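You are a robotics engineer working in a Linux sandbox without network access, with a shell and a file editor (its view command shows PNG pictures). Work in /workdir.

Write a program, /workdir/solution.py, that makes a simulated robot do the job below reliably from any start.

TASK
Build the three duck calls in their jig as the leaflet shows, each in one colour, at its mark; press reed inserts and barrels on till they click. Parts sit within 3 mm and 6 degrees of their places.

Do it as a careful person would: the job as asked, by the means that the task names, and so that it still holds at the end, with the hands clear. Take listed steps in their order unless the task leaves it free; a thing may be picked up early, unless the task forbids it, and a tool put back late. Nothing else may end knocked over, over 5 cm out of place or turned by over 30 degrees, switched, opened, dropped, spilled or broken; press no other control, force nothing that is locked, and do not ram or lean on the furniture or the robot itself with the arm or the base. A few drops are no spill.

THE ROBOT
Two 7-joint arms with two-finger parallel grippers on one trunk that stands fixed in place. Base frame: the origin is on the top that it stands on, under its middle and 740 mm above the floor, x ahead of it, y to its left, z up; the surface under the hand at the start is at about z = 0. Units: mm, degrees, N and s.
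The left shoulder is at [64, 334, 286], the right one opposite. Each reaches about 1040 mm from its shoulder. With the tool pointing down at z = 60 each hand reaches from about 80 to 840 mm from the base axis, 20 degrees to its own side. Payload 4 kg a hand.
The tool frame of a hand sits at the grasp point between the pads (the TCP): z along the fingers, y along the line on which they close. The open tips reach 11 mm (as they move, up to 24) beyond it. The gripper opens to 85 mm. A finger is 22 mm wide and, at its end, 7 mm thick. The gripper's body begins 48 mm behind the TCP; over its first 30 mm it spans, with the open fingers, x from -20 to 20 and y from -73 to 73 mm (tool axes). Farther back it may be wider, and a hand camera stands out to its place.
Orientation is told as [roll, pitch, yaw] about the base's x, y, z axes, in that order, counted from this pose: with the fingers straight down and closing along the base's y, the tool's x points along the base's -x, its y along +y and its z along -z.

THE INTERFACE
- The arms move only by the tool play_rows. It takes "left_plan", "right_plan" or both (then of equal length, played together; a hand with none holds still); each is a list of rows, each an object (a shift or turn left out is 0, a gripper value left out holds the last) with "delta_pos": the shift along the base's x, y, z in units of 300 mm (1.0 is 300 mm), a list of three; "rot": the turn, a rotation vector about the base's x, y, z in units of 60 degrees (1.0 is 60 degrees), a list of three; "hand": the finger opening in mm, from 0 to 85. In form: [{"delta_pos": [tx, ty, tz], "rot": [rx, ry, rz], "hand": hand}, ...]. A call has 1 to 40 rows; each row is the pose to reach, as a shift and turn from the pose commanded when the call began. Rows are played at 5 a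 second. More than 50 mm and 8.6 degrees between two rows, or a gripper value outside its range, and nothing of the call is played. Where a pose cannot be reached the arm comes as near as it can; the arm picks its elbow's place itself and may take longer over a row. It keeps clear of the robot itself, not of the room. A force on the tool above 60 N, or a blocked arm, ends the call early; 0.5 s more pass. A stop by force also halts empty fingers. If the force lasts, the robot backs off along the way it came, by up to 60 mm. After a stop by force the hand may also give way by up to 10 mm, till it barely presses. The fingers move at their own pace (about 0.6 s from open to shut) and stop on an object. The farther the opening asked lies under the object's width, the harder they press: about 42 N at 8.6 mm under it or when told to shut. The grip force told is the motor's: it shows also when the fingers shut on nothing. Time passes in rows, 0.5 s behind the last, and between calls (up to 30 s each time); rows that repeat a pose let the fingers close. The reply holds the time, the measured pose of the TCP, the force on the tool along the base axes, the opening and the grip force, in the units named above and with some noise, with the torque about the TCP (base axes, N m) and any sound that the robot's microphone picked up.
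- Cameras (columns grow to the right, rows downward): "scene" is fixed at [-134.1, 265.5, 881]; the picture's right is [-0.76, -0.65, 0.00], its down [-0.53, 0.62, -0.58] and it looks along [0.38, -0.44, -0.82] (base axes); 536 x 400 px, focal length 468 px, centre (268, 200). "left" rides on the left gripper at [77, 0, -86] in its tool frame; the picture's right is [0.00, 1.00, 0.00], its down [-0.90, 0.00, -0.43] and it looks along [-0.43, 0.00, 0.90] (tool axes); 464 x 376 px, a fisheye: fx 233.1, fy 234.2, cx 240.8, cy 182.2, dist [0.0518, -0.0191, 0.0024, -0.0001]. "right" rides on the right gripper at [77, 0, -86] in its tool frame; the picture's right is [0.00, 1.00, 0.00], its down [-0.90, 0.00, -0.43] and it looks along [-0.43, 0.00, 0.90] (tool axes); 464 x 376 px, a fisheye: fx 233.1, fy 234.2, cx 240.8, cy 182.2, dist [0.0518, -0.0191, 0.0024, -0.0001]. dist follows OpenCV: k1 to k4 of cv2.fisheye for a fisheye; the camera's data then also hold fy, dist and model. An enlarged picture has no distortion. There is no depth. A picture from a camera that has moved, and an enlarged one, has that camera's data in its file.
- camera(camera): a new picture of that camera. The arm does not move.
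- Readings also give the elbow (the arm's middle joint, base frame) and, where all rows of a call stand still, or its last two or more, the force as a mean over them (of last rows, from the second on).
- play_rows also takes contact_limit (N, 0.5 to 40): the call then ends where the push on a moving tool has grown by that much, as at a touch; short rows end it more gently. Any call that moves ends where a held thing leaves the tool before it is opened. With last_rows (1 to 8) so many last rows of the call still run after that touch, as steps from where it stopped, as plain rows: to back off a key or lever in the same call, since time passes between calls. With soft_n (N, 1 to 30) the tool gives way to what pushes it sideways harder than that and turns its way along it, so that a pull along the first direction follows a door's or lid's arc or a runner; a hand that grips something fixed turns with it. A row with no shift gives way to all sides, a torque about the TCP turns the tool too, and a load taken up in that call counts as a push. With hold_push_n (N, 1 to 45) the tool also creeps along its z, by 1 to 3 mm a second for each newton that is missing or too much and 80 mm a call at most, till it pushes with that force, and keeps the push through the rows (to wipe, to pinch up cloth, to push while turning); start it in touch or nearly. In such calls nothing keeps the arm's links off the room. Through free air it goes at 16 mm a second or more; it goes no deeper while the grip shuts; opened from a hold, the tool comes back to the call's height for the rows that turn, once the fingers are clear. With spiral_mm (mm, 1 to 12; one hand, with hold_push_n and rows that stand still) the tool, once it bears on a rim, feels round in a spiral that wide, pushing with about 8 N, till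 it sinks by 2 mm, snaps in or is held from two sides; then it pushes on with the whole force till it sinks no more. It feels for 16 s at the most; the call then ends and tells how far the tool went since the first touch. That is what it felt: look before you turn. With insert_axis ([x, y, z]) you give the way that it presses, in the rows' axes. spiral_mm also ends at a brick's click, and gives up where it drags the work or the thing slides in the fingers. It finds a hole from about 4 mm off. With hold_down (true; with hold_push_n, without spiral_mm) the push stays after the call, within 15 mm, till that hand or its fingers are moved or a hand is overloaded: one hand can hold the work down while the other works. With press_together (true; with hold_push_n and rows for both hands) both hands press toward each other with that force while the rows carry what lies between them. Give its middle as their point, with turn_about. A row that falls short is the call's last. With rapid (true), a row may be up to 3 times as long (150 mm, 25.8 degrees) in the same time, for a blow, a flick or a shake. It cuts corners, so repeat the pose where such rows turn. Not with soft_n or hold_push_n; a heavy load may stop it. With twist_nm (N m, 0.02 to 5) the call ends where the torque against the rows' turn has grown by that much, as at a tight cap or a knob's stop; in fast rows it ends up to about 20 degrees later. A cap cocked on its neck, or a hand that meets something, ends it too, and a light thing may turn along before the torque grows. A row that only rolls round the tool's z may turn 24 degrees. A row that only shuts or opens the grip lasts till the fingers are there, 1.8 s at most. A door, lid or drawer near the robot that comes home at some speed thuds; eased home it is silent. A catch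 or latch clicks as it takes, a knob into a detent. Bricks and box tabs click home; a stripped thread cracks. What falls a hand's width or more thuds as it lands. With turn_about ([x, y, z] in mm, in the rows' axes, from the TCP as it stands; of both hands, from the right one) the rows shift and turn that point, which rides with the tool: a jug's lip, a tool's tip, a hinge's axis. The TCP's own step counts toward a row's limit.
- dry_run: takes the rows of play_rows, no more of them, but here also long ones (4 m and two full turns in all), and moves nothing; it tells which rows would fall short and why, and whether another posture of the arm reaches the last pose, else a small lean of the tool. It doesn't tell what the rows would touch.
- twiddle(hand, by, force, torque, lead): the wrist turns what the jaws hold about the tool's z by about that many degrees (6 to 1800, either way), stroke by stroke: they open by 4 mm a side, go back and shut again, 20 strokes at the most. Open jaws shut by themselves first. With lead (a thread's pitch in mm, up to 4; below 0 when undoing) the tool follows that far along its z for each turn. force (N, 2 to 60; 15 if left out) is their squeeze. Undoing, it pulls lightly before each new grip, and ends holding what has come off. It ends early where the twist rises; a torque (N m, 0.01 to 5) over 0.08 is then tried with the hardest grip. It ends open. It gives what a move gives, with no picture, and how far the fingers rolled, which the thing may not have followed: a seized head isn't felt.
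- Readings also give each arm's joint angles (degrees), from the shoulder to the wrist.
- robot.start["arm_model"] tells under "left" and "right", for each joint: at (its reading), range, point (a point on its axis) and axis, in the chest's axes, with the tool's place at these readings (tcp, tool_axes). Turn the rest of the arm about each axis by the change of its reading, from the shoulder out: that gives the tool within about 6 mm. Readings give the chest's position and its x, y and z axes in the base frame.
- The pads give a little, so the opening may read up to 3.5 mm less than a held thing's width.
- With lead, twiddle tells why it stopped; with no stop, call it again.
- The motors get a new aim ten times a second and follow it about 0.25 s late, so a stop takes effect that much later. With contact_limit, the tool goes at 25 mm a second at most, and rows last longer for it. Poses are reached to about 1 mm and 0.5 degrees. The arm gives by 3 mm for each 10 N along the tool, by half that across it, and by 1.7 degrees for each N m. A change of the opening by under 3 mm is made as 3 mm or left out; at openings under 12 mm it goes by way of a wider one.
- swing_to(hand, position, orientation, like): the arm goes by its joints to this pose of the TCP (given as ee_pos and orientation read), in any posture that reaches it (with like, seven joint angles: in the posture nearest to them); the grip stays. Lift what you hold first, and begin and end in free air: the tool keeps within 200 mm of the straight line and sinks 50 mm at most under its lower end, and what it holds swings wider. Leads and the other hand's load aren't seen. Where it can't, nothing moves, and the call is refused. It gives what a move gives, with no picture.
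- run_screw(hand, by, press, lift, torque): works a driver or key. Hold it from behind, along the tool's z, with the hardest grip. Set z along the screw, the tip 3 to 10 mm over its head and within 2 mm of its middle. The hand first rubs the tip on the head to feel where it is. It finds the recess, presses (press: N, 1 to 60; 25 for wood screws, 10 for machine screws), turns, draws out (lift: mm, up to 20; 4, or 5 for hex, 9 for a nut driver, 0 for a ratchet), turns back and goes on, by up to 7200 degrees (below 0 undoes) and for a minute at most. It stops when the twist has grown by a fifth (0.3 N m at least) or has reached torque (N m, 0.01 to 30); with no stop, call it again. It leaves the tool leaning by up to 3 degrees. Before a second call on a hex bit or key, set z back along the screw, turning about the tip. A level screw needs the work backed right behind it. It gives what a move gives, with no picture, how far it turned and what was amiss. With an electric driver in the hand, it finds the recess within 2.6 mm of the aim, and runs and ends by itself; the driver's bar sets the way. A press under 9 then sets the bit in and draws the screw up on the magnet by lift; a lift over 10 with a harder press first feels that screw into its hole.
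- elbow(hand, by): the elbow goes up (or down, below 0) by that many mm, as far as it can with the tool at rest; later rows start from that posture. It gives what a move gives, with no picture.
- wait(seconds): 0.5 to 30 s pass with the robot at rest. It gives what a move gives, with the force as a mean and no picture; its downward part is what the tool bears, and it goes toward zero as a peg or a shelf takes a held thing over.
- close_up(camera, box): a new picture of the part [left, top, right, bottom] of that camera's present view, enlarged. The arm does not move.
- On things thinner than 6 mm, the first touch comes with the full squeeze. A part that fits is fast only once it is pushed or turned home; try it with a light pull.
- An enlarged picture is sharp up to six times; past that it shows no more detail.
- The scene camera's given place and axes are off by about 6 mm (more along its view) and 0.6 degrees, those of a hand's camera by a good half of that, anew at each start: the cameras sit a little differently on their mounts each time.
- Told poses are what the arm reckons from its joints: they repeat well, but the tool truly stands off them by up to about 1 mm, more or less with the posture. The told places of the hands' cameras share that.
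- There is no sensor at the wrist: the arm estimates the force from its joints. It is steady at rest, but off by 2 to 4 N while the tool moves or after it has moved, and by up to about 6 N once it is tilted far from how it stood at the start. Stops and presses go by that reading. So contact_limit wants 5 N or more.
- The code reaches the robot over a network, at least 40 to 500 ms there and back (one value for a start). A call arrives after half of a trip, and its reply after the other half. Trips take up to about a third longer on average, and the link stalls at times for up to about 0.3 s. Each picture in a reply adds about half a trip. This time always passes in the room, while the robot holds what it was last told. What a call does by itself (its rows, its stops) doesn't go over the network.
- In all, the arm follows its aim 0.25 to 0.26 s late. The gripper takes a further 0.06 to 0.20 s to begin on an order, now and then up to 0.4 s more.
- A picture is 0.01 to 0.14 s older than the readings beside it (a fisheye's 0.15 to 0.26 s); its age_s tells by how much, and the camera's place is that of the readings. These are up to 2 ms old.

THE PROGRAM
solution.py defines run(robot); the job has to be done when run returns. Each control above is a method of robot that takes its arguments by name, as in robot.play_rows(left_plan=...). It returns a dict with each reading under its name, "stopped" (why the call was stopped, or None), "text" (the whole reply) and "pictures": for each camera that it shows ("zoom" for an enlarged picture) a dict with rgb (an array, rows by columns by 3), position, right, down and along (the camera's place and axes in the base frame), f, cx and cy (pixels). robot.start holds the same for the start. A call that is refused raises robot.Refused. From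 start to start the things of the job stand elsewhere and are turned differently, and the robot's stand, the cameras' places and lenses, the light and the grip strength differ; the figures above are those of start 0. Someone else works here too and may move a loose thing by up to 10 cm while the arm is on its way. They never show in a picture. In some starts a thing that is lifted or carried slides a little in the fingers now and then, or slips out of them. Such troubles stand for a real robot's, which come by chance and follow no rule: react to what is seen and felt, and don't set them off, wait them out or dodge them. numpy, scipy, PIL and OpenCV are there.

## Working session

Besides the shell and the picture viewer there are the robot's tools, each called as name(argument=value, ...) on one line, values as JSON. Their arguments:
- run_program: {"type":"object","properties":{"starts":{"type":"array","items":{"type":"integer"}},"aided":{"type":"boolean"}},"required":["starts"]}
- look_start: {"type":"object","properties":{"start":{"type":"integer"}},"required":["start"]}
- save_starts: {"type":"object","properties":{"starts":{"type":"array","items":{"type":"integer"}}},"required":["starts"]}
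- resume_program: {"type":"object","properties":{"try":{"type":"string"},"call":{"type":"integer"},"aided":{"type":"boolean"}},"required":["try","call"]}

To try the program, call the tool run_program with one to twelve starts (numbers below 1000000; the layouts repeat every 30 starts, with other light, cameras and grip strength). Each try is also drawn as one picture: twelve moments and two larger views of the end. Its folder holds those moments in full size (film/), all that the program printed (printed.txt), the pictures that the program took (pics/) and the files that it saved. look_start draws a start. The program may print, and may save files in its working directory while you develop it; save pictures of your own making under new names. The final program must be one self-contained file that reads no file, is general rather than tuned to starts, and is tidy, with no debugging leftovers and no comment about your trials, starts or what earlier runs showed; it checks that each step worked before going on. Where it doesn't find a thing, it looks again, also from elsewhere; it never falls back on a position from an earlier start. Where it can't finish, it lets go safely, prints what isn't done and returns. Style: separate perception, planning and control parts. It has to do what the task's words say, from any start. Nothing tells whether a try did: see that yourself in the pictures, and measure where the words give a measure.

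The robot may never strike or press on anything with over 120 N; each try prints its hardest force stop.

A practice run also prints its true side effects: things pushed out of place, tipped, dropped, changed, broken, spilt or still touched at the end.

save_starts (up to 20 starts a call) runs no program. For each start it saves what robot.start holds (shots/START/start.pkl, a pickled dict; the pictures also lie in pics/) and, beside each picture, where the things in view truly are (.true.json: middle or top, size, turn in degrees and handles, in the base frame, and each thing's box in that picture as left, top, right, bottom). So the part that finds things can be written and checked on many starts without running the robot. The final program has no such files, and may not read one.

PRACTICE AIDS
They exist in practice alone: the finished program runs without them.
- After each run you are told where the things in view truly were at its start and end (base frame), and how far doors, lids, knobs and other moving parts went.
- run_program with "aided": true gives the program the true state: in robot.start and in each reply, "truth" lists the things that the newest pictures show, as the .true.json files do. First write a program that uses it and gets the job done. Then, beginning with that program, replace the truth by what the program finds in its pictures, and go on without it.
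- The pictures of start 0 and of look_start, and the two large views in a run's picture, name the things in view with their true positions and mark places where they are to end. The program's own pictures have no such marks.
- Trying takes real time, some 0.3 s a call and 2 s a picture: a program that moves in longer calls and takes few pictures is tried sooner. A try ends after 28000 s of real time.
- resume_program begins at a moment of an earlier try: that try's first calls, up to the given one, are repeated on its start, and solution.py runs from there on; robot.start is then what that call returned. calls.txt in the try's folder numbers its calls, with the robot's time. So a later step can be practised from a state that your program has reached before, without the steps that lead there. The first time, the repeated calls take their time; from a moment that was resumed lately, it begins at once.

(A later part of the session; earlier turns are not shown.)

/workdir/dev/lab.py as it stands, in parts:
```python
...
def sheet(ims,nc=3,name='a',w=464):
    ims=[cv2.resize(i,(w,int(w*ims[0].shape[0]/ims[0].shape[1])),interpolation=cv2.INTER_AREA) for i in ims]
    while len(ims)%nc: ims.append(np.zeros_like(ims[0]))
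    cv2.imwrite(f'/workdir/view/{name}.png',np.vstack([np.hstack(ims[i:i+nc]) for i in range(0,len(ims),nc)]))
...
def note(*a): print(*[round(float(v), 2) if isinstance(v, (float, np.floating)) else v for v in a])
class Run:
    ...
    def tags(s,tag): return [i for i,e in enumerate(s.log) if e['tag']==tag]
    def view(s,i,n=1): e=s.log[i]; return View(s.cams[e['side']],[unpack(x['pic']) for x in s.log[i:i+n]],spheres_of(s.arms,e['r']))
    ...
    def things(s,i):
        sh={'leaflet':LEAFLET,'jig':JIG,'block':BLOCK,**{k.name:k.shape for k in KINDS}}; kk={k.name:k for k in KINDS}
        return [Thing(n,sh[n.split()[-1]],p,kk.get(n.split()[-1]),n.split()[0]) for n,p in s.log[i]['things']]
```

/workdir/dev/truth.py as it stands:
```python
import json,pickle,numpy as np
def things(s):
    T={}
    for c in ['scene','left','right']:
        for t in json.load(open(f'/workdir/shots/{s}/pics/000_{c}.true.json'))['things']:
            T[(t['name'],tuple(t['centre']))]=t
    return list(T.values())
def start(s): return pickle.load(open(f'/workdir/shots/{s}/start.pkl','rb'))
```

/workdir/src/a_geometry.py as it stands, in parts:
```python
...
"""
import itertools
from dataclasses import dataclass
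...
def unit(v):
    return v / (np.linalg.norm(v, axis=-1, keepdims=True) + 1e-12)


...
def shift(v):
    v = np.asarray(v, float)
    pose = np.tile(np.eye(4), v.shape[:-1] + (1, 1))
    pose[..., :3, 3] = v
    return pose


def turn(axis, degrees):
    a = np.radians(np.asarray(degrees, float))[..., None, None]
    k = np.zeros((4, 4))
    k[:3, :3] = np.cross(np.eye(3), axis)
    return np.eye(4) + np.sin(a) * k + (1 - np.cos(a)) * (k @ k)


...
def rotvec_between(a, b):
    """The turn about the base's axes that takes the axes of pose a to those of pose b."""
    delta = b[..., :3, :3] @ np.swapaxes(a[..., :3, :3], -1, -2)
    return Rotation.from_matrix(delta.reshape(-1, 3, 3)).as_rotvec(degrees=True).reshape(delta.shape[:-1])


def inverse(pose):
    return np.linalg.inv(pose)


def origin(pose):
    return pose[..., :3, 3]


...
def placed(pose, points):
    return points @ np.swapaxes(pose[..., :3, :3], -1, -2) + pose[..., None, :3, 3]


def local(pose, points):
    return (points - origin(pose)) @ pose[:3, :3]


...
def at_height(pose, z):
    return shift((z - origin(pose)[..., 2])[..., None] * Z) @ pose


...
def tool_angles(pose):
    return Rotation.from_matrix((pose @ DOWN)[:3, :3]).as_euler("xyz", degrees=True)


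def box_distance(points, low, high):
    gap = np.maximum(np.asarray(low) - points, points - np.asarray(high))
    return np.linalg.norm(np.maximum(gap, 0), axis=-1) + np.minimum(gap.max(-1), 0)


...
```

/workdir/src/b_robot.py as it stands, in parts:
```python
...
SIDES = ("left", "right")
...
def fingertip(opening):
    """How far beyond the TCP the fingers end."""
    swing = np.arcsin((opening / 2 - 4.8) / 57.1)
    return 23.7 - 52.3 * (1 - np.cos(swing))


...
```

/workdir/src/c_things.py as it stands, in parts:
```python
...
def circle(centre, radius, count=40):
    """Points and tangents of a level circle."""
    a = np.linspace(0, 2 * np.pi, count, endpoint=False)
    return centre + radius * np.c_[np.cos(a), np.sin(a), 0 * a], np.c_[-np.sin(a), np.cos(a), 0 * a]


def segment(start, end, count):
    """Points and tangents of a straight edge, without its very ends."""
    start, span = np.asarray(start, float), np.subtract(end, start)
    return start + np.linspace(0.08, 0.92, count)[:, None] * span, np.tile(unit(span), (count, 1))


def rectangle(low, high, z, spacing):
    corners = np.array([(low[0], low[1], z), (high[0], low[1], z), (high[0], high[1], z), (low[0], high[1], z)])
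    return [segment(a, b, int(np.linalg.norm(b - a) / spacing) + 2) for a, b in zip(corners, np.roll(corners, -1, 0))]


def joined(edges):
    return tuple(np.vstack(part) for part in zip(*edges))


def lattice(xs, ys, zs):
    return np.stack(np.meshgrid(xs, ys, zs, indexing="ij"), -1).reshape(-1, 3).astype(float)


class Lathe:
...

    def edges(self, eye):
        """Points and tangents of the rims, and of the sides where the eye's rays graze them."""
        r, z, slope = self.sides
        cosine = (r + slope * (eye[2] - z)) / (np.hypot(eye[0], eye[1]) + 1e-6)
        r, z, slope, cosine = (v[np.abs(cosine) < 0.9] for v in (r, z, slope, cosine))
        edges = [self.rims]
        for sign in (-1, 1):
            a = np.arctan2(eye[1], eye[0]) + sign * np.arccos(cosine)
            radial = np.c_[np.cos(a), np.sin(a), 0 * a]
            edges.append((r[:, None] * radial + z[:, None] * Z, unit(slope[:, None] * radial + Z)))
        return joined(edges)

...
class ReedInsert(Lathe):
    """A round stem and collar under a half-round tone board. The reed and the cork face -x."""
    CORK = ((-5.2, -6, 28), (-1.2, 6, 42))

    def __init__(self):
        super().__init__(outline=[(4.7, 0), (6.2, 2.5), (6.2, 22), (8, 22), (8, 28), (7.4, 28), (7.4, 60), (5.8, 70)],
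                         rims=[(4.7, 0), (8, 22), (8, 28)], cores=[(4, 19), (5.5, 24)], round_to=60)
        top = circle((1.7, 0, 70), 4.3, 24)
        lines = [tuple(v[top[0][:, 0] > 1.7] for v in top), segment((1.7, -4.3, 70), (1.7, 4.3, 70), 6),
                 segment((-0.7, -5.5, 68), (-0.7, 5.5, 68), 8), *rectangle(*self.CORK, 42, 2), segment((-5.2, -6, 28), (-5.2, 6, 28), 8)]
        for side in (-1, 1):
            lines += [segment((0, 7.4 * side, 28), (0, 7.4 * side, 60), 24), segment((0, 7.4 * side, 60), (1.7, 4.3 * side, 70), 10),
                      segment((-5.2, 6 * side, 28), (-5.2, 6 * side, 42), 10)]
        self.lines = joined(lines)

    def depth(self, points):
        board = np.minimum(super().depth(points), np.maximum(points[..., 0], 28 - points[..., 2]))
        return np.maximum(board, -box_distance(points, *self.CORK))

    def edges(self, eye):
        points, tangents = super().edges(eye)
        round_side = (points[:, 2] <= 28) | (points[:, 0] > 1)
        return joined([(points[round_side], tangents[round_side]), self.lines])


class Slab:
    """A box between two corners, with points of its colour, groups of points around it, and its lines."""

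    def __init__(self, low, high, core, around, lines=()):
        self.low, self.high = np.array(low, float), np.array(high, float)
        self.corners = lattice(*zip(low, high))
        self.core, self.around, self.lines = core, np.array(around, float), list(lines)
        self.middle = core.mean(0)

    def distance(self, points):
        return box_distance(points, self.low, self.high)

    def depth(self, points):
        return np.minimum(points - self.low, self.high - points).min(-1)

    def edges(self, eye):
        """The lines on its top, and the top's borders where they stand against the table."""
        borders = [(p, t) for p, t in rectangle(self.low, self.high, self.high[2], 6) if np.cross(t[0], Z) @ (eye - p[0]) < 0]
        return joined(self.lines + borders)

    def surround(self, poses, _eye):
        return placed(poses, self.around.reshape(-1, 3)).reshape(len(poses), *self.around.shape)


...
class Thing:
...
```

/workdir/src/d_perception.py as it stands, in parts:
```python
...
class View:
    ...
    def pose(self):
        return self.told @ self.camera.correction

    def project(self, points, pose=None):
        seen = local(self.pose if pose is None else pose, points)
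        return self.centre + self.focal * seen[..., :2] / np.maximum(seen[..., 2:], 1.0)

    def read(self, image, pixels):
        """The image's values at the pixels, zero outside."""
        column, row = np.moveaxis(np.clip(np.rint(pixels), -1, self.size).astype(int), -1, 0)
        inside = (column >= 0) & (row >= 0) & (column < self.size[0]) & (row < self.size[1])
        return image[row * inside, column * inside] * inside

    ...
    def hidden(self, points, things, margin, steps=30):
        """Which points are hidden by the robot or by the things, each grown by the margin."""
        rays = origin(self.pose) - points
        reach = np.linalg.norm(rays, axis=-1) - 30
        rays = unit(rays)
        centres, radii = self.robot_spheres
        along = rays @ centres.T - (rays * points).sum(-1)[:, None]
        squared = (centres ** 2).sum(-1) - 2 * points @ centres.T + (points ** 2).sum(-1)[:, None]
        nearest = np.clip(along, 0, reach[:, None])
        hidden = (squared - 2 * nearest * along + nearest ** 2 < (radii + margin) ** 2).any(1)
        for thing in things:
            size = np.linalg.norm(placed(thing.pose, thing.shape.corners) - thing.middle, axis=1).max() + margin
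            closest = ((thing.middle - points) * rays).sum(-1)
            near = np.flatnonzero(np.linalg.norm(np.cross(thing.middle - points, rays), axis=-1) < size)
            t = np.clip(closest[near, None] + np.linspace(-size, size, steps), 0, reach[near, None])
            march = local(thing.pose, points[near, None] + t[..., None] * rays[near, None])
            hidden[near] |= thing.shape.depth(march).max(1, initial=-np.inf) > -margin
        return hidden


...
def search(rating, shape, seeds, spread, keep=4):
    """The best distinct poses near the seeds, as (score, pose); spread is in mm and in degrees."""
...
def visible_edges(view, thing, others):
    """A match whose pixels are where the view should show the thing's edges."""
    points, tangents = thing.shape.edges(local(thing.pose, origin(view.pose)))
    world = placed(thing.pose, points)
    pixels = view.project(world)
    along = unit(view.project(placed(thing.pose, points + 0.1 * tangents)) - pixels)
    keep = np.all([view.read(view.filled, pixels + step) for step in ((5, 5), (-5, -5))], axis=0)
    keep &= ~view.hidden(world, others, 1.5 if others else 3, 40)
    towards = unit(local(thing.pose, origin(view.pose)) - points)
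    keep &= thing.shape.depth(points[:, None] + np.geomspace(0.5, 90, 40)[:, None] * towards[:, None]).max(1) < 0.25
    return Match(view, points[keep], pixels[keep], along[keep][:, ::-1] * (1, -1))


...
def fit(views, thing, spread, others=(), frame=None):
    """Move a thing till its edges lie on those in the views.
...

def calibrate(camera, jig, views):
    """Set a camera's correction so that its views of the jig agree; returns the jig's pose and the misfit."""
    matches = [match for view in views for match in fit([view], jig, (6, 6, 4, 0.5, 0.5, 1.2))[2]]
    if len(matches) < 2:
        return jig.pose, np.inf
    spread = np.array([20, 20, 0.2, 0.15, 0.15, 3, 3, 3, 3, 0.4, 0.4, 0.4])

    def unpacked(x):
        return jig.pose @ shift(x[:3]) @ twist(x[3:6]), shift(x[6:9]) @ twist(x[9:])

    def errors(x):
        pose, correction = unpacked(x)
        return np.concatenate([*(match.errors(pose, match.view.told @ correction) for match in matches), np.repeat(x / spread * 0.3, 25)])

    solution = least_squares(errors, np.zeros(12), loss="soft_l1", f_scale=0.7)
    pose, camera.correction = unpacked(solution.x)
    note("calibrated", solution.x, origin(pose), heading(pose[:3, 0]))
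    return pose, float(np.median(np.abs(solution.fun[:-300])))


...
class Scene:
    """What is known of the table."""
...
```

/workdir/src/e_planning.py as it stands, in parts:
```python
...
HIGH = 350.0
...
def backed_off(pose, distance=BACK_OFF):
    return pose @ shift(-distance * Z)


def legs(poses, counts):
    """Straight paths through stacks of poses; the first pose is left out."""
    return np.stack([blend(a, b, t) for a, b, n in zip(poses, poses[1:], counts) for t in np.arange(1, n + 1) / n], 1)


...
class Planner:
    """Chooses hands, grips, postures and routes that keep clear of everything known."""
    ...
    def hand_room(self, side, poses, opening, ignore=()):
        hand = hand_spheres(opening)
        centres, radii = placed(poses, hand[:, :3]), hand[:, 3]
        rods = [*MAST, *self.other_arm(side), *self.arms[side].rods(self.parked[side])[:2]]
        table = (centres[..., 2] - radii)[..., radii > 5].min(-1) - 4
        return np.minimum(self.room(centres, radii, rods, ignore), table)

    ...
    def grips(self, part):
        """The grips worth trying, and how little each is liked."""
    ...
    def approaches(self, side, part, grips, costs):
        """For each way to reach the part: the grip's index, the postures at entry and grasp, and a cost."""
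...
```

View /workdir/view/a.png

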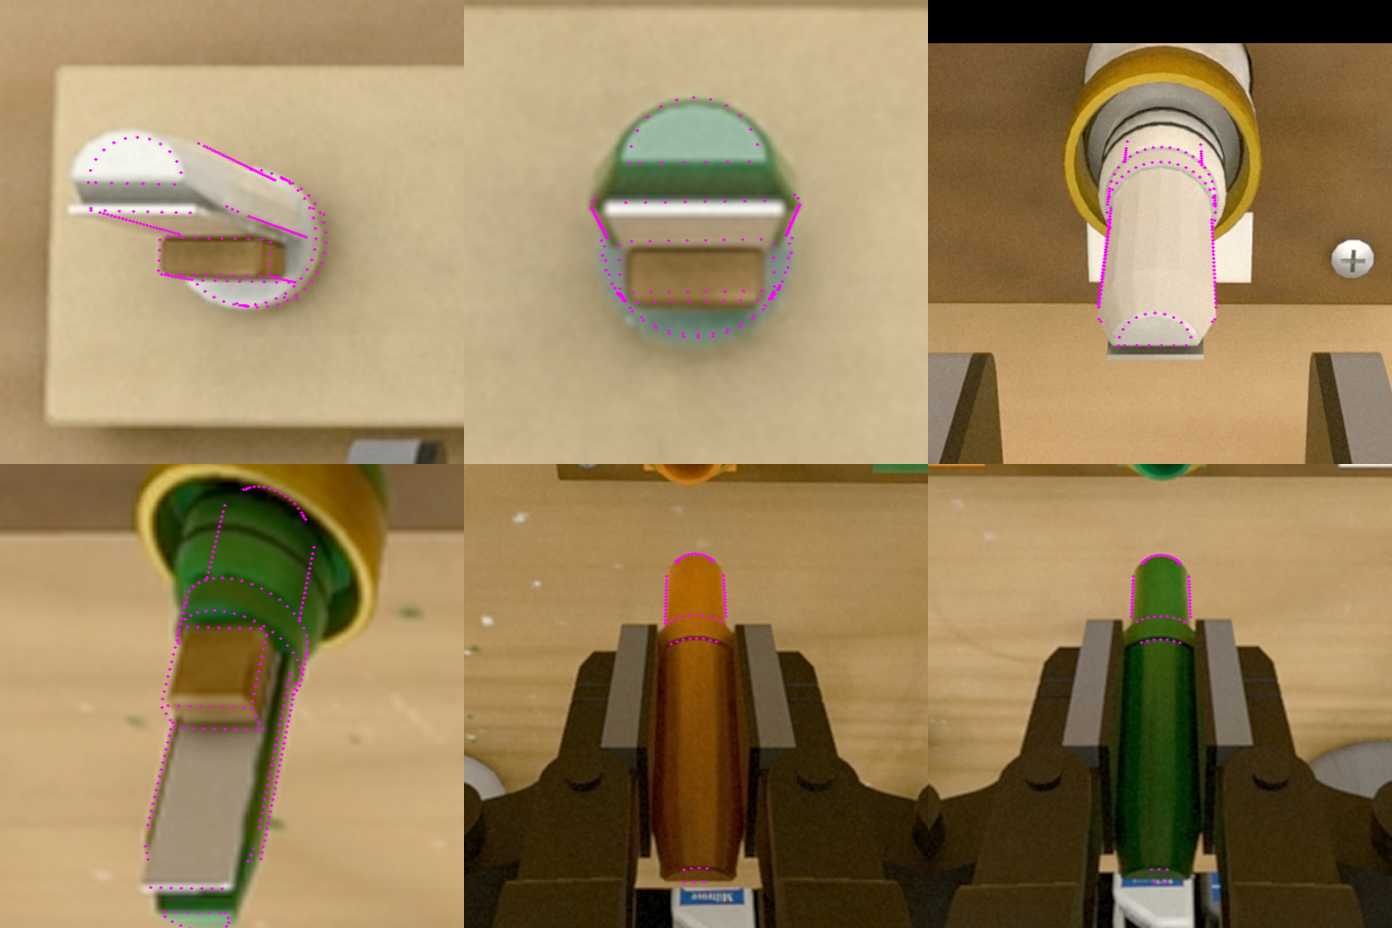

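```bash
cd /workdir; python3 - <<'E'
p='/workdir/src/c_things.py'; s=open(p).read()
s=s.replace("CORK = ((-5.2, -6, 28), (-1.2, 6, 42))","CORK = ((-5.5, -5, 28), (-1.4, 5, 42))").replace("(7.4, 60), (5.8, 70)]","(7.4, 60), (5, 70)]")
a=s.index("        top = circle((1.7"); b=s.index("        self.lines = joined(lines)")
s=s[:a]+'''        arc, tangents = (v[:12] @ turn(Z, 82.5)[:3, :3] * (4.3, 5, 1) for v in circle(0, 1, 24))
        lines = [(arc + (1.6, 0, 70), unit(tangents)), segment((1.6, -5, 70), (1.6, 5, 70), 8), segment((-1, -6, 68), (-1, 6, 68), 8),
                 *rectangle(*self.CORK, 42, 2), segment((-5.5, -5, 28), (-5.5, 5, 28), 8)]
        for side in (-1, 1):
            lines += [segment((0, 7.4 * side, 28), (0, 7.4 * side, 60), 24), segment((0, 7.4 * side, 60), (1.6, 5 * side, 70), 10),
                      segment((-5.5, 5 * side, 28), (-5.5, 5 * side, 42), 10)]
'''+s[b:]
open(p,'w').write(s)
E
cat > dev/summ.py <<'E'
import sys,glob,re
for d in sorted(glob.glob(f'/workdir/runs/{sys.argv[1]}*')):
    T=open(d+'/notes.txt').read().split('\n== ')[1:]; out=[]
    for t in T:
        w=t.split(); n=len(re.findall(r'^lowered',t,re.M)); g=re.search(r'^grip (\S+)',t,re.M); dn=re.search(r'^done (\S+)',t,re.M)
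        out.append(f"{w[1][:3]}{w[2][0].upper()}{float(w[3]):.0f} g{g and g[1]} x{n}"+(f" d{dn[1]}" if dn else '')+(' T' if 'TROUBLE' in t else ''))
    print(d.split('start')[1],'|'.join(out))
E
python3 dev/summ.py 020; grep -hE "^(==|held|jig 0...? \[-?[0-9]\.|bell 0|pressed|done)" runs/020_start3/notes.txt | sed -n '/insert/,$p' | cut -c1-120
```

```text
2 belR2 g19.5 x1 d0.54|belL0 g19.5 x1 d0.59|belL0 g19.2 x1 d0.57|banR2 g31.6 x1 d0.48|banR0 g32.5 x1 d0.5|banL4 g32.5 x1 d0.56|insL8 g16.1 x18 T
3 belL0 g19.2 x1 d0.55|belL2 g18.9 x1 d0.56|belR2 g19.7 x1 d0.61|banL0 g32.4 x0 T|banL0 g31.3 x1 d0.42|banL2 g32.4 x1 d0.49|banL4 g32.1 x1 d0.47|insR5 g15.7 x1 d0.47|insR7 g15.9 x1 d0.37|insL7 g15.9 x1 d0.59|barL2 g33.2 x1 d0.52|barL9 g33.2 x1 d0.47|barL1 g33.2 x1 d0.46
5 belR0 g19.5 x1 d0.53|belR0 g19.2 x1 d0.6|belR0 g19.2 x1 d0.42|banR0 g31.3 x1 d0.35|banL0 g31.9 x1 d0.38|banL2 g31.9 x1 d0.5|insR5 g15.5 x1 d0.55|insR6 gNone x0 T|insR6 gNone x0 T
6 belL2 g19.2 x1 d0.45|belL0 g19.5 x1 d0.51|belR2 g19.2 x1 d0.47|banL2 g32.5 x1 d0.5|banL2 g0.0 x0 T|banL2 g31.5 x1 d0.38|banR0 g32.5 x1 d0.4 T
7 belR2 g18.9 x1 d0.46|belL6 g19.2 x1 d0.59|belR4 g19.5 x1 d0.54|banL3 g31.4 x1 d0.39|banR0 g32.0 x1 d0.45|banR0 g32.0 x1 d0.42|insL7 g14.7 x14 d0.62|insL7 g14.7 x18 T
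8 belR4 g19.2 x1 d0.15|belR1 g19.2 x1 d0.3|belL2 g19.6 x18 T
== orange insert right 5.45 [  0.   -15.     2.27] [  0.   -15.     0.03]
held 0.46 [ 3.17 -0.84  0.  ] free 0.56 [ 2.12  0.47 -2.42] [-0.    1.05  0.  ]
jig 0.72 [-0.09 -1.56  0.  ]
bell 0.67 [-0.37 -0.21  0.  ]
pressed 7 [ 1.09  0.55 -1.23] [-2.2 -3.9 14.7] True
done 0.47 [-1.41 -1.81  0.  ]
== green insert right 6.87 [   0.     15.   -177.97] [   0.     15.   -179.97]
held 0.44 [-1.39  0.32 -0.  ] free 0.5 [-0.06  0.1  -1.58] [-0.02 11.07  0.02]
bell 0.73 [ 0.59 -0.43  0.  ]
pressed 6 [ 0.48  1.15 -1.19] [-4.1 -2.6 15.3] True
done 0.37 [-0.74 -1.54  0.  ]
== white insert left 7.05 [   0.      0.   -177.84] [   0.      0.   -179.97]
held 0.68 [-1.62  1.68 -0.  ] free 0.69 [-0.18  0.   -0.03] [-0.    0.67  0.  ]
jig 0.74 [0.11 0.89 0.  ]
bell 0.66 [-0.07  0.06  0.  ]
pressed 7 [-0.05 -1.12 -1.41] [-2.4  0.9 14.6] True
done 0.59 [-0.08 -0.17  0.  ]
== orange barrel left 1.74 [-0.   45.   85.36] [  -0.    -45.   -119.97]
held 0.59 [ 0.   -0.67 -1.41] free 0.69 [-0.59 -0.92 -0.14] [-2.32  1.34 -0.01]
jig 0.88 [-0.06  0.41  0.  ]
bell 0.54 [-0.23  1.01  0.  ]
pressed 10 [-0.24 -0.65 -0.32] [-4.4  0.7 11.2] True
done 0.52 [-0.59 -0.42  0.  ]
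== green barrel left 8.81 [  -0.     25.   -171.35] [  0.   -65.    30.03]
held 0.6 [-0.    1.6   1.07] free 0.6 [4.15 1.67 0.34] [ 0.22 -0.38 -0.  ]
jig 0.73 [1.21 0.3  0.  ]
bell 0.71 [ 0.05 -0.15  0.  ]
pressed 10 [ 0.22 -0.06  0.61] [-1.7  2.  11.2] True
done 0.47 [1.77 0.66 0.  ]
== white barrel left 0.89 [-0.   45.   15.95] [  0.   -45.     0.03]
held 0.54 [-0.    1.06  0.03] free 0.63 [ 1.91  0.1  -0.28] [-0.01 -3.06  0.03]
jig 0.84 [0.7  0.37 0.  ]
bell 0.62 [ 0.04 -0.39  0.  ]
pressed 11 [ 0.78 -1.15  0.03] [-1.7  2.4 11.9] True
done 0.46 [ 1.44 -0.17  0.  ]
```

```bash
cd /workdir; cat > dev/held.py <<'E'
from lab import *
def cases(pat):
    for d in sorted(glob.glob(f'/workdir/runs/{pat}*')):
        R=Run(d.split('/')[-1]); last=None
        for i,e in enumerate(R.log):
            if e['tag']=='hover' and R.log[i-1]['tag']!='hover':
                T=R.things(i); tool=R.tool(i); p=min([t for t in T if t.kind],key=lambda t:np.linalg.norm(t.middle-origin(tool)))
                tr=[t for t in e['truth'] or [] if p.kind.name in t['name']]; tr=min(tr,key=lambda t:np.linalg.norm(t['centre']-p.middle)) if tr else None
                yield d.split('start')[1],i,R,p,tool,tr
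if __name__=='__main__':
  rng=np.random.default_rng(1)
  for s,i,R,p,tool,tr in cases(sys.argv[1]):
    if s=='8' or (len(sys.argv)>2 and p.kind.name not in sys.argv[2:]): continue
    v=R.view(i); F=tool@shift(15*Z); out=[]
    for k in range(5):
        x=rng.uniform(-1,1,3)*(4,4,6)*(k>0); t=Thing(p.name,p.shape,F@shift((x[0],0,x[1]))@turn(Y,x[2])@inverse(F)@p.pose,p.kind,p.colour)
        q,sh,_=fit([v],t,(3,.7,4,0,5,0),[],F); out.append([*((origin(q)-origin(p.pose))@np.c_[np.cross(tool[:3,1],-Z),tool[:3,1],Z]),rotvec_between(p.pose,q)@tool[:3,1],sh])
    out=np.array(out); np.set_printoptions(precision=1)
    print(s,i,p.name[:12],'true',tr and (tr['centre']-p.middle,tr['tilt']),'fit',np.median(out,0),'range',np.ptp(out,axis=0))
E
cd dev; time python3 held.py 020 | sed 's/array//'
```

```text
2 57 orange bell true (([-0.3,  0.2,  0. ]), 0) fit [-0.   0.2  0.3 -0.4  0.6] range [0.1 0.  0.1 0.1 0. ]
2 60 green bell true (([1.1, 2.6, 0.1]), 0) fit [-1.   0.3  0.3 -0.3  0.7] range [0.  0.  0.3 0.2 0.1]
2 63 white bell true (([ 0.9,  1.4, -0.4]), 0) fit [ 0.5  0.6  0.2 -0.1  0.7] range [0.2 0.1 0.1 0.1 0.1]
2 66 brass band true (([-0. ,  0.1, -0.7]), 0) fit [ 0.7 -0.3 -0.3  0.8  0.8] range [0.1 0.  0.1 0.1 0.1]
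2 69 brass band true (([-0.1, -0.3,  0.3]), 0) fit [ 0.5 -0.  -0.1  1.   0.8] range [0.2 0.  0.2 0.2 0.1]
2 72 brass band true (([1.4, 2.1, 0.2]), 0) fit [ 0.2 -0.4  0.   0.1  0.6] range [0.5 0.  0.2 0.3 0.1]
2 75 orange inser true (([-0.7,  0.6, -0.1]), 0) fit [-0.6  0.7  1.5  0.1  0.6] range [2.4 0.2 3.  3.5 0.1]
3 57 orange bell true (([-0.5, -2. ,  0.7]), 1) fit [-0.1 -0.8  0.2 -0.3  0.4] range [0.3 0.1 0.7 0.2 0. ]
3 60 green bell true (([-0. , -1.2,  0.8]), 0) fit [-0.4  0.1  0.6 -0.3  0.7] range [0.1 0.  0.1 0.  0. ]
3 63 white bell true (([0.7, 0.1, 0.2]), 0) fit [-0.4 -0.7  0.2 -0.8  0.6] range [0.3 0.1 0.3 0.2 0.1]
3 115 brass band true (([-0.9, -0.8, -0.1]), 0) fit [ 0.4  1.1 -0.   0.3  0.8] range [0.2 0.  0.2 0.2 0. ]
3 118 brass band true (([-0. , -1.6, -0.3]), 0) fit [-0.2 -1.  -0.2  0.2  0.8] range [0.2 0.  0.1 0.1 0.1]
3 121 brass band true (([ 0. , -1.6,  0.4]), 0) fit [-0.3 -0.8 -0.1  0.3  0.7] range [0.4 0.  0.1 0.3 0.1]
3 124 orange inser true (([2.6, 0.4, 0.4]), 1) fit [-0.4 -0.6  1.  -2.3  0.5] range [0.1 0.1 0.2 0.3 0.1]
3 127 green insert true (([0. , 0.5, 0.1]), 0) fit [ 5.5 -0.3  3.3  2.4  0.6] range [11.   0.   4.2  7.2  0.3]
3 130 white insert true (([-0.1,  0.1, -0.1]), 1) fit [-0.3 -1.6 -0.7  0.8  0.7] range [0.4 0.1 0.9 0.6 0.1]
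3 133 orange barre true (([ 0.6, -0.5, -1.7]), 1) fit [-1.3 -0.7 -1.4 -4.3  0.7] range [0.9 0.  0.3 2.8 0.1]
3 136 green barrel true (([ 0. , -0.1,  1. ]), 2) fit [-4.4  1.   1.4 -0.4  0.6] range [2.1 0.2 0.7 3.3 0.1]
3 139 white barrel true (([ 0. , -1.3, -0.2]), 2) fit [-2.2  1.2 -0.2 -3.6  0.6] range [0.7 0.1 0.2 1.3 0.1]
5 105 orange bell true (([-0.5, -0.8,  0.4]), 1) fit [-0.4 -0.   0.3 -0.4  0.3] range [ 2.9  0.7  4.4 11.2  0. ]
5 108 green bell true (([0.1, 0.5, 0.1]), 0) fit [ 0.1  0.2  0.5 -0.3  0.6] range [0.1 0.  0.1 0.  0.1]
5 111 white bell true (([-0.3,  0.5, -0.2]), 0) fit [ 0.1  0.2  0.5 -0.2  0.6] range [0.1 0.  0.2 0.1 0.1]
5 114 brass band true (([ 0.1,  0.1, -0.1]), 0) fit [-0.   0.1 -0.   0.4  0.8] range [0.1 0.  0.2 0.2 0.1]
5 117 brass band true (([0.8, 0.4, 0.7]), 0) fit [ 0.1  0.7 -0.1  0.6  0.8] range [0.1 0.  0.2 0.2 0.1]
5 120 brass band true (([ 0.4, -0. , -0.6]), 0) fit [ 0.4  0.6 -0.2  1.2  0.8] range [0.  0.  0.1 0.2 0.1]
5 123 orange inser true (([1.7, 0.1, 0.4]), 0) fit [-1.3  0.3  0.2 -0.4  0.5] range [1.4 0.2 1.7 2.3 0.1]
6 57 orange bell true (([-0.7, -0.7,  0.1]), 1) fit [ 0.2 -0.8  0.5 -0.2  0.6] range [0.1 0.  0.2 0.1 0.1]
6 60 green bell true (([-0.5, -1.4,  0.3]), 1) fit [-0.4 -0.5 -0.3 -0.1  0.4] range [0.1 0.  0.1 0.1 0. ]
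6 63 white bell true (([-0.2,  1.4,  0.2]), 0) fit [ 0.1 -0.4  1.1 -0.3  0.6] range [0.1 0.1 0.1 0.1 0.1]
6 66 brass band true (([-1. , -0.8, -0.4]), 0) fit [-0.2 -0.8 -0.7  0.8  0.6] range [0.3 0.  0.3 0.3 0.1]
6 118 brass band true (([-0.9, -0.4,  0.2]), 0) fit [ 0.9  0.6 -0.2  1.1  0.8] range [0.  0.  0.1 0.1 0.1]
6 121 brass band true (([-0.5,  1.6,  0.6]), 0) fit [-0.5 -0.2 -0.1  0.9  0.7] range [0.2 0.  0.2 0.4 0. ]
7 57 orange bell true (([ 0.3,  1.5, -0.5]), 1) fit [ 0.2  0.2 -0.3  0.3  0.5] range [0.3 0.1 0.7 0.  0.1]
7 60 green bell true (([-1.1, -1.2,  0.8]), 1) fit [-0.8  0.4  0.8 -0.6  0.5] range [0.2 0.  0.4 0.2 0. ]
7 64 white bell true (([ 0.3,  1.2, -0.2]), 0) fit [-0.4 -0.1  0.9 -0.2  0.6] range [12.3  0.   1.   9.7  0. ]
7 67 brass band true (([ 0.1, -1.3, -3.9]), 0) fit [ 0.1  1.  -3.7  1.   0.7] range [0.2 0.  0.2 0.2 0.1]
7 70 brass band true (([0.2, 0.5, 0.4]), 0) fit [-0.  -0.6  0.1  0.4  0.8] range [0.  0.  0.1 0.1 0.1]
7 73 brass band true (([0.7, 1. , 0.1]), 0) fit [ 0.1 -0.   0.1  1.   0.8] range [0.1 0.  0.1 0.1 0.1]
7 76 orange inser true (([-3.5,  0.3,  0.1]), 0) fit [-2.8 -0.  -1.   1.   0.8] range [0.2 0.  0.2 0.1 0.1]
7 81 green insert true (([-2.5,  0.1, -0. ]), 0) fit [-2.5 -0.2 -1.2  0.6  0.7] range [2.3 0.1 2.9 3.5 0.3]
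real	0m6.171s
user	0m6.969s
sys	0m0.240s
```

```bash
cd /workdir; cat > dev/t5.py <<'E'
from held import *
ims=[]
for s,i,R,p,tool,tr in cases('020'):
    if (s,i) not in [('3',124),('3',127),('5',123),('7',81),('3',133),('3',136)]: continue
    v=R.view(i); F=tool@shift(15*Z)
    q,sh,M=fit([v],p,(1,.7,.5,0,1,0),[],F); print(s,i,sh,origin(q)-origin(p.pose),tool_angles(tool)); p.pose=q
    px=v.project(placed(q,p.shape.corners*(.7,.7,1))); c=(px.min(0)+px.max(0))/2; h=np.ptp(px,axis=0).max()/2+8; k=464/(2*h)
    im=cv2.warpAffine(R.rgb(i),np.array([[k,0,232-k*c[0]],[0,k,232-k*c[1]]]),(464,464),flags=cv2.INTER_CUBIC); im=(255*(im/255)**.5).astype(np.uint8)
    for q in (visible_edges(v,p,[]).pixels-c)*k+232: cv2.circle(im,(q*16).astype(int),14,(255,0,255),-1,cv2.LINE_AA,4)
    ims.append(im)
sheet(ims,3)
E
cd dev; python3 t5.py
```

```text
3 124 0.5370370370370371 [ 1.01 -0.67  0.08] [  0.2 -14.5   0.2]
3 127 0.6833333333333333 [0.21 0.32 0.44] [  -0.1   14.7 -179.9]
3 133 0.5357142857142857 [-0.36  0.74 -0.68] [   0.2  -45.5 -120.2]
3 136 0.6016260162601627 [-0.47  1.36  1.03] [  0.1 -64.9  29.8]
5 123 0.5288461538461539 [1.16 0.35 0.28] [ -0.3 -14.7   0.4]
7 81 0.6515151515151515 [-1.01  0.08  0.59] [  -0.1  -15.1 -179.7]
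```

View /workdir/view/a.png

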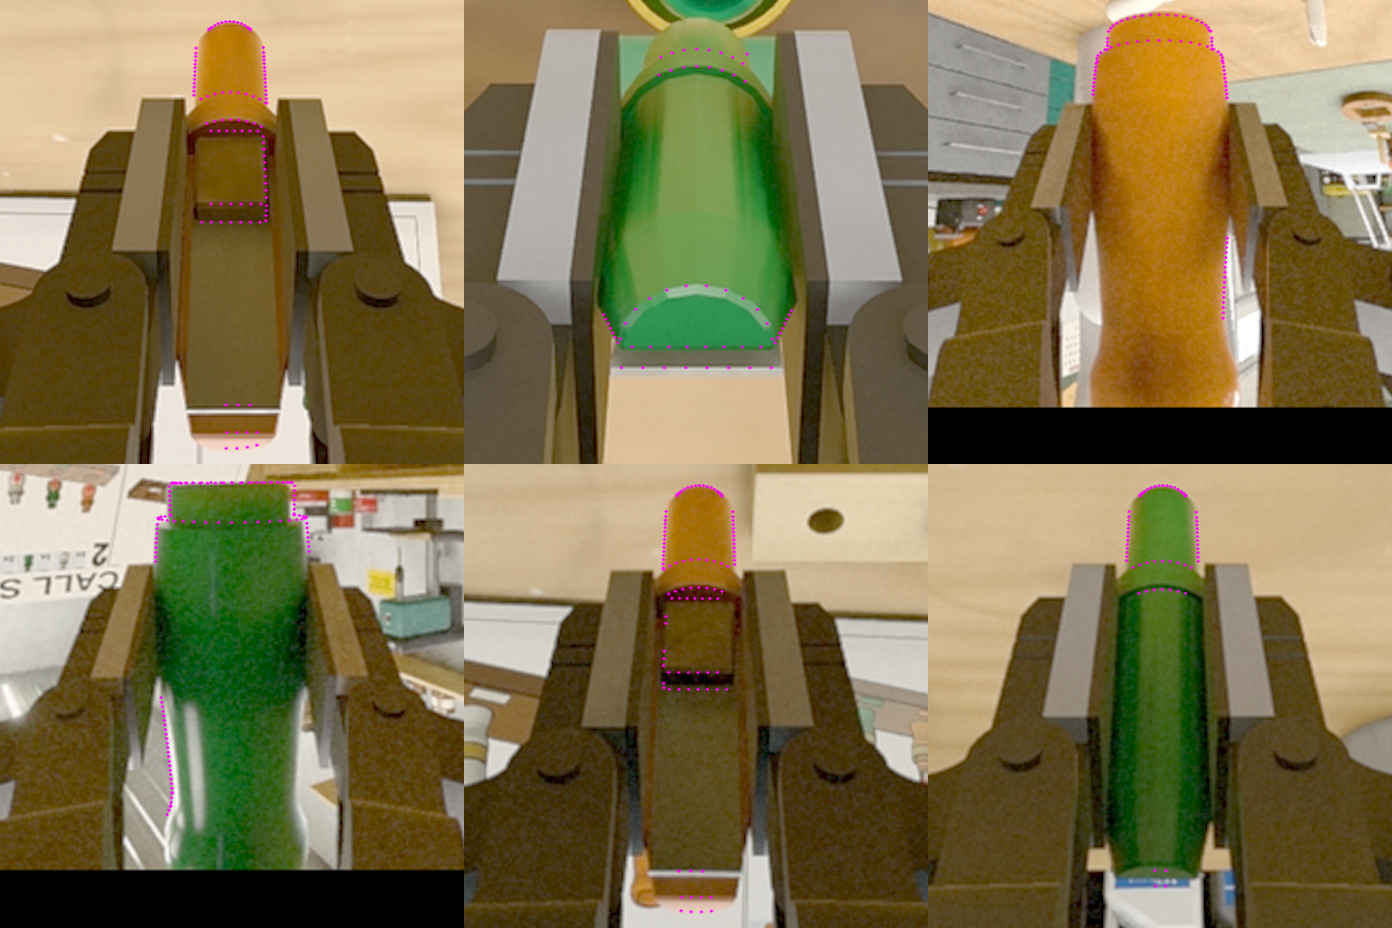

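```bash
cd /workdir; python3 - <<'E'
p='/workdir/src/d_perception.py'; s=open(p).read()
s=s.replace('''        hidden = (squared - 2 * nearest * along + nearest ** 2 < (radii + margin) ** 2).any(1)''','''        hidden = (squared - 2 * nearest * along + nearest ** 2 < (radii + 3) ** 2).any(1)''')
s=s.replace('''"""Which points are hidden by the robot or by the things, each grown by the margin."""''','''"""Which points are hidden by the robot, or by the things grown by the margin."""''')
s=s.replace("view.hidden(world, others, 1.5 if others else 3, 40)","view.hidden(world, others, 1.5, 40)")
s=s.replace('''def calibrate(camera''','''def fit_held(view, part, tool, opening, spread):
    """Fit a part that is seen between the fingers, which hide nothing but what lies behind them."""
    view = copy.copy(view)
    view.robot_spheres = np.zeros((0, 3)), np.zeros(0)
    tip, half = fingertip(opening), opening / 2
    boxes = [((-10, half + 1.3, tip - 60), (10, half + 20, tip - 1)), ((-10, -half - 20, tip - 60), (10, -half - 1.3, tip - 1)),
             ((-19, -40, -80), (19, 40, -47))]
    return fit([view], part, spread, [Thing("hand", Box(*box), tool) for box in boxes], tool @ shift(15 * Z))


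def calibrate(camera''')
open(p,'w').write(s)
p='/workdir/src/a_geometry.py'; s=open(p).read()
s=s.replace("import itertools","import copy\nimport itertools"); open(p,'w').write(s)
p='/workdir/src/c_things.py'; s=open(p).read()
a=s.index('class Slab:'); b=s.index('    def edges(self, eye):\n        """The lines on its top')
s=s[:a]+'''class Box:
    def __init__(self, low, high):
        self.low, self.high = np.array(low, float), np.array(high, float)
        self.corners = lattice(*zip(low, high))
        self.middle = (self.low + self.high) / 2

    def distance(self, points):
        return box_distance(points, self.low, self.high)

    def depth(self, points):
        return np.minimum(points - self.low, self.high - points).min(-1)


class Slab(Box):
    """A box with points of its colour, groups of points around it, and the lines on its top."""

    def __init__(self, low, high, core, around, lines=()):
        super().__init__(low, high)
        self.core, self.around, self.lines = core, np.array(around, float), list(lines)
        self.middle = core.mean(0)

'''+s[b:]
open(p,'w').write(s)
p='/workdir/dev/held.py'; s=open(p).read()
s=s.replace("fit([v],t,(3,.7,4,0,5,0),[],F)","fit_held(v,t,tool,p.kind.grip_width,(3,.7,4,0,5,0))"); open(p,'w').write(s)
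E
cd dev; python3 held.py 020 insert barrel bell| sed 's/array//' | awk '/bell/ && (NR%3) {next} {print}'; grep -h '"tilt": 9' -o ../shots/*/pics/000_scene.true.json | wc -l; cat ../shots/*/pics/000_scene.true.json | grep -o '"size": \[34.0, 34.0, 85.0\], "yaw": [-0-9.]*, "tilt": [0-9]*' | awk '{print $NF}' | sort | uniq -c
```

```text
2 63 white bell true (([ 0.9,  1.4, -0.4]), 0) fit [ 0.4  0.6  0.1 -0.1  0.6] range [0.1 0.  0.1 0.  0.1]
2 75 orange inser true (([-0.7,  0.6, -0.1]), 0) fit [-1.   0.8  0.6  1.1  0.7] range [1.4 0.  1.5 1.3 0.1]
3 60 green bell true (([-0. , -1.2,  0.8]), 0) fit [-0.3  0.2  0.7 -0.4  0.7] range [0.1 0.  0.2 0.1 0.1]
3 124 orange inser true (([2.6, 0.4, 0.4]), 1) fit [-0.5 -0.6  0.7 -1.8  0.5] range [0.2 0.  0.2 0.6 0. ]
3 127 green insert true (([0. , 0.5, 0.1]), 0) fit [-3.6 -0.4 -6.  -0.7  0.3] range [12.7  1.5  9.1  7.1  0.2]
3 130 white insert true (([-0.1,  0.1, -0.1]), 1) fit [ 0.   0.   0.3 -0.   0.3] range [1.2 1.9 2.9 1.9 0.3]
3 133 orange barre true (([ 0.6, -0.5, -1.7]), 1) fit [ 1.4 -0.5 -1.1  3.1  0.5] range [1.7 0.1 0.2 1.9 0.1]
3 136 green barrel true (([ 0. , -0.1,  1. ]), 2) fit [-4.3  0.9  1.5 -1.   0.6] range [1.6 0.1 0.6 2.4 0.1]
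3 139 white barrel true (([ 0. , -1.3, -0.2]), 2) fit [-1.   0.8 -0.7  0.3  0.6] range [2.8 0.1 0.7 4.5 0.1]
5 108 green bell true (([0.1, 0.5, 0.1]), 0) fit [ 0.1  0.2  0.4 -0.3  0.6] range [0.1 0.  0.2 0.1 0.1]
5 123 orange inser true (([1.7, 0.1, 0.4]), 0) fit [-0.9  0.3  0.6 -0.8  0.4] range [1.  0.  1.1 1.5 0.1]
6 57 orange bell true (([-0.7, -0.7,  0.1]), 1) fit [ 0.2 -0.8  0.6 -0.2  0.5] range [0.2 0.  0.3 0.1 0.1]
7 57 orange bell true (([ 0.3,  1.5, -0.5]), 1) fit [-0.1 -0.2  0.2 -0.1  0.4] range [0.2 0.1 0.3 0.2 0. ]
7 76 orange inser true (([-3.5,  0.3,  0.1]), 0) fit [-2.5 -0.3 -0.7  0.8  0.6] range [0.5 0.  0.7 0.7 0.1]
7 81 green insert true (([-2.5,  0.1, -0. ]), 0) fit [-2.5 -0.5 -1.2  1.2  0.6] range [0.5 0.1 0.5 0.4 0.1]
150
    150 92
```

```bash
cd /workdir; cat > dev/t5.py <<'E'
from held import *
ims=[]
for s,i,R,p,tool,tr in cases('020'):
    if (s,i) not in [('3',130),('3',127),('3',136)]: continue
    v=R.view(i); F=tool@shift(15*Z)
    for spread in ((1,.7,.3,0,.3,0),(3,.7,4,0,5,0)):
        q,sh,M=fit_held(v,p,tool,p.kind.grip_width,spread); print(s,i,sh,origin(q)-origin(p.pose),rotvec_between(p.pose,q))
        px=v.project(placed(p.pose,p.shape.corners*(.7,.7,1))); c=(px.min(0)+px.max(0))/2; h=np.ptp(px,axis=0).max()/2+20; k=464/(2*h)
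        im=cv2.warpAffine(R.rgb(i),np.array([[k,0,232-k*c[0]],[0,k,232-k*c[1]]]),(464,464),flags=cv2.INTER_CUBIC); im=(255*(im/255)**.5).astype(np.uint8)
        for a,b in zip((v.project(placed(q,M[0].points))-c)*k+232,(M[0].pixels-c)*k+232):
            cv2.circle(im,(a*16).astype(int),14,(255,0,255),-1,cv2.LINE_AA,4); cv2.circle(im,(b*16).astype(int),12,(0,0,0),-1,cv2.LINE_AA,4)
        ims.append(im)
sheet(ims[::2]+ims[1::2],3)
E
cd dev; python3 t5.py
```

```text
3 127 0.6158940397350994 [0.32 0.33 0.22] [-0.    0.44  0.  ]
3 127 0.3443708609271523 [-3.81  1.2  -6.08] [-0.    0.81  0.  ]
3 130 0.5433070866141733 [-0.16  1.9   0.01] [ 0.   -0.13  0.  ]
3 130 0.5833333333333334 [-0.43  1.87 -1.01] [ 0.01 -0.99 -0.  ]
3 136 0.5706521739130435 [-0.13  1.35  1.11] [-0.03  0.05  0.  ]
3 136 0.5909090909090909 [2.71 2.62 1.43] [ 0.28 -0.48 -0.  ]
```

View /workdir/view/a.png

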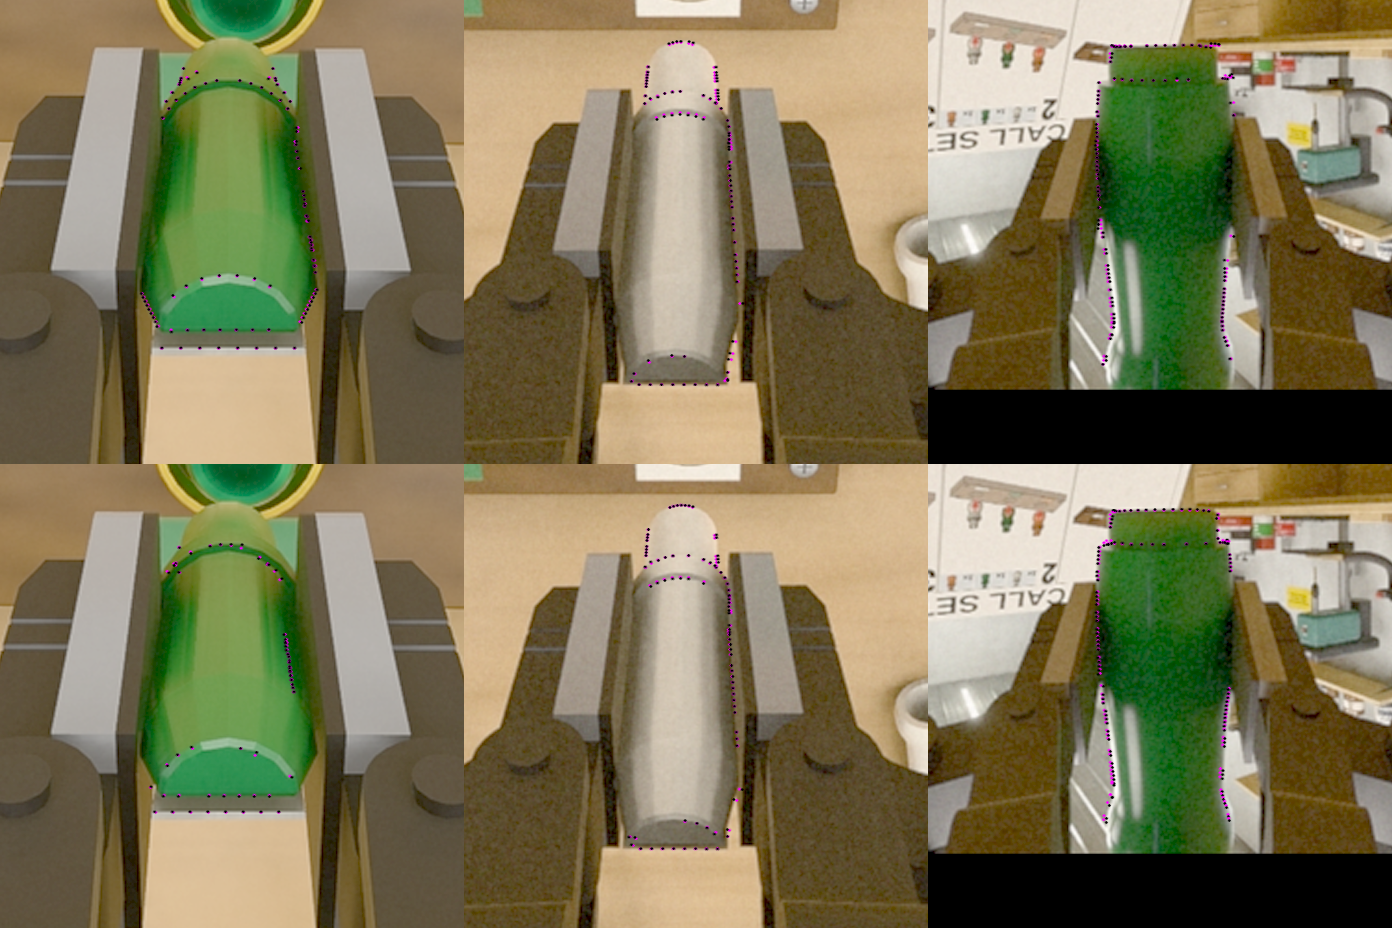

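```bash
cd /workdir; python3 - <<'E'
p='/workdir/src/d_perception.py'; s=open(p).read()
a=s.index('def fit_held'); b=s.index('def calibrate(camera')
s=s[:a]+'''def fit_held(view, part, tool, opening):
    """The pose of a part between the fingers, and the share of its edges found.

    It is taken to sit as expected unless a pose to which it may have slid fits clearly better.
    """
    view = copy.copy(view)
    view.robot_spheres = np.zeros((0, 3)), np.zeros(0)
    tip, half = fingertip(opening), opening / 2
    hand = [Thing("hand", Box(*corners), tool) for corners in (
        ((-10, half + 3.5, tip - 60), (10, half + 20, tip - 1)), ((-10, -half - 20, tip - 60), (10, -half - 3.5, tip - 1)),
        ((-19, -40, -80), (19, 40, -47)))]
    pads = tool @ shift((tip - 8) * Z)
    steady = fit([view], part, (0.8, 0.8, 0.5, 0, 0.4, 0), hand, pads)[:2]
    slides = pads @ shift(lattice((-3.5, 0, 3.5), (0,), (-3, 0, 3, 6)))[:, None] @ turn(Y, (-6.0, 0, 6)) @ inverse(pads) @ steady[0]
    trials = [fit([view], Thing(part.name, part.shape, pose), (1.5, 0.3, 1.5, 0, 2.5, 0), hand, pads)[:2] for pose in slides.reshape(-1, 4, 4)]
    slid = max(trials, key=lambda trial: trial[1])
    note("held", steady[1], local(part.pose, origin(steady[0])), "slid", slid[1], origin(slid[0]) - origin(steady[0]), rotvec_between(steady[0], slid[0]))
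    return slid if slid[1] > steady[1] + 0.12 else steady


'''+s[b:]
open(p,'w').write(s)
p='/workdir/dev/held.py'; s=open(p).read()
a=s.index("    v=R.view(i); F=")
s=s[:a]+'''    v=R.view(i); F=tool@shift(15*Z); out=[]; ax=np.c_[np.cross(tool[:3,1],-Z),tool[:3,1],Z]
    for k in range(3):
        x=rng.uniform(-1,1,3)*(4,4,7)*(k>0); t=Thing(p.name,p.shape,F@shift((x[0],0,x[1]))@turn(Y,x[2])@inverse(F)@p.pose,p.kind,p.colour)
        q,sh=fit_held(v,t,tool,p.kind.grip_width); out.append([*((origin(q)-origin(p.pose))@ax),rotvec_between(p.pose,q)@tool[:3,1],sh])
    out=np.array(out); np.set_printoptions(precision=1)
    print(s,i,p.name[:12],'true',tr and (tr['centre']-p.middle)@ax,tr and tr['tilt'],'fit',out[0],'dev',*(out[1:]-out[0])[:,[0,2,3]])
'''
s=s.replace("  rng=","  import lab; lab.note=lambda *a:0\n  rng="); open(p,'w').write(s)
E
cd dev; time python3 held.py 020 insert barrel; cat > t7.py <<'E'
from lab import *
R=Run('020_start6'); S=Scene(); T=R.things(R.tags('done')[-1])
class Sc: things=T
P=Planner(R.arms,Sc); part=[t for t in T if t.name=='orange insert'][0]; g,c=P.grips(part)
for side in SIDES:
    gr=part.pose@g; ab=backed_off(gr); path=legs([gr,gr,ab,at_height(ab,HIGH)],(1,4,6))
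    print(side,np.round(tool_angles(gr[0])),P.hand_room(side,path,32,[part]).min(1),P.approaches(side,part,g,c)[::3])
E
python3 t7.py
```

```text
2 75 orange inser true [-0.7 -0.6 -0.1] 0 fit [-1.5  0.8  0.2 -0.2  0.7] dev [ 1.   1.1 -1.4] [0.9 1.  0.8]
3 124 orange inser true [-2.6  0.4  0.4] 1 fit [-1.1 -0.5 -0.1 -0.3  0.5] dev [-1.8 -1.3 -1.6] [ 0.6  0.8 -1.3]
3 127 green insert true [ 0.  -0.5  0.1] 0 fit [ 0.3 -0.4  0.3 -0.5  0.5] dev [ 0.   1.1 -0.5] [ 3.9 -1.1  0.8]
3 130 white insert true [-0.1 -0.1 -0.1] 1 fit [ 0.7  0.3 -5.9 -7.2  0.4] dev [-1.3  2.3  1.1] [-0.6  5.9  7.4]
3 133 orange barre true [-0.1  0.8 -1.7] 1 fit [ 0.4 -0.5 -1.3  2.1  0.6] dev [-0.3  0.  -0.4] [-0.5 -0.3 -1.2]
3 136 green barrel true [ 0.1 -0.1  1. ] 2 fit [-0.7  1.1  1.1  0.2  0.5] dev [-1.2 -0.1  2.1] [ 5.1 -0.1  4.1]
3 139 white barrel true [-0.  -1.3 -0.2] 2 fit [-0.3  0.9 -0.2  0.   0.6] dev [-3.2 -0.8 -3.7] [-2.1 -0.5 -2.7]
5 123 orange inser true [-1.7  0.   0.4] 0 fit [-1.3  0.3  0.1 -0.1  0.4] dev [ 2.3 -1.1  4.4] [ 3.8  1.9 -0.2]
7 76 orange inser true [-3.5 -0.4  0.1] 0 fit [-3.2 -0.1 -1.8  2.1  0.7] dev [-0.3 -0.5  0.6] [ 0.   0.1 -0.2]
7 81 green insert true [-2.5 -0.1 -0. ] 0 fit [-3.4 -0.3 -2.4  2.4  0.7] dev [ 0.1  0.2 -0.3] [-0.2 -0.4  0.4]
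left [  0.   0. 154.] [ -0.77  -0.77   1.94 -34.45  -8.91   1.94   7.37 -61.3  -55.89   7.37] (array([6, 9, 6, 6, 9, 6, 6, 9]), array([7.91, 8.21, 8.21, 8.49, 8.65, 8.65, 9.51, 9.51]))
right [  0.   0. 154.] [ -0.77  -0.77   1.94 -34.45 -17.28   1.94   7.37 -61.3  -55.89   7.37] (array([], dtype=int64), array([], dtype=float64))
real	0m57.450s
user	1m52.318s
sys	0m0.472s
```

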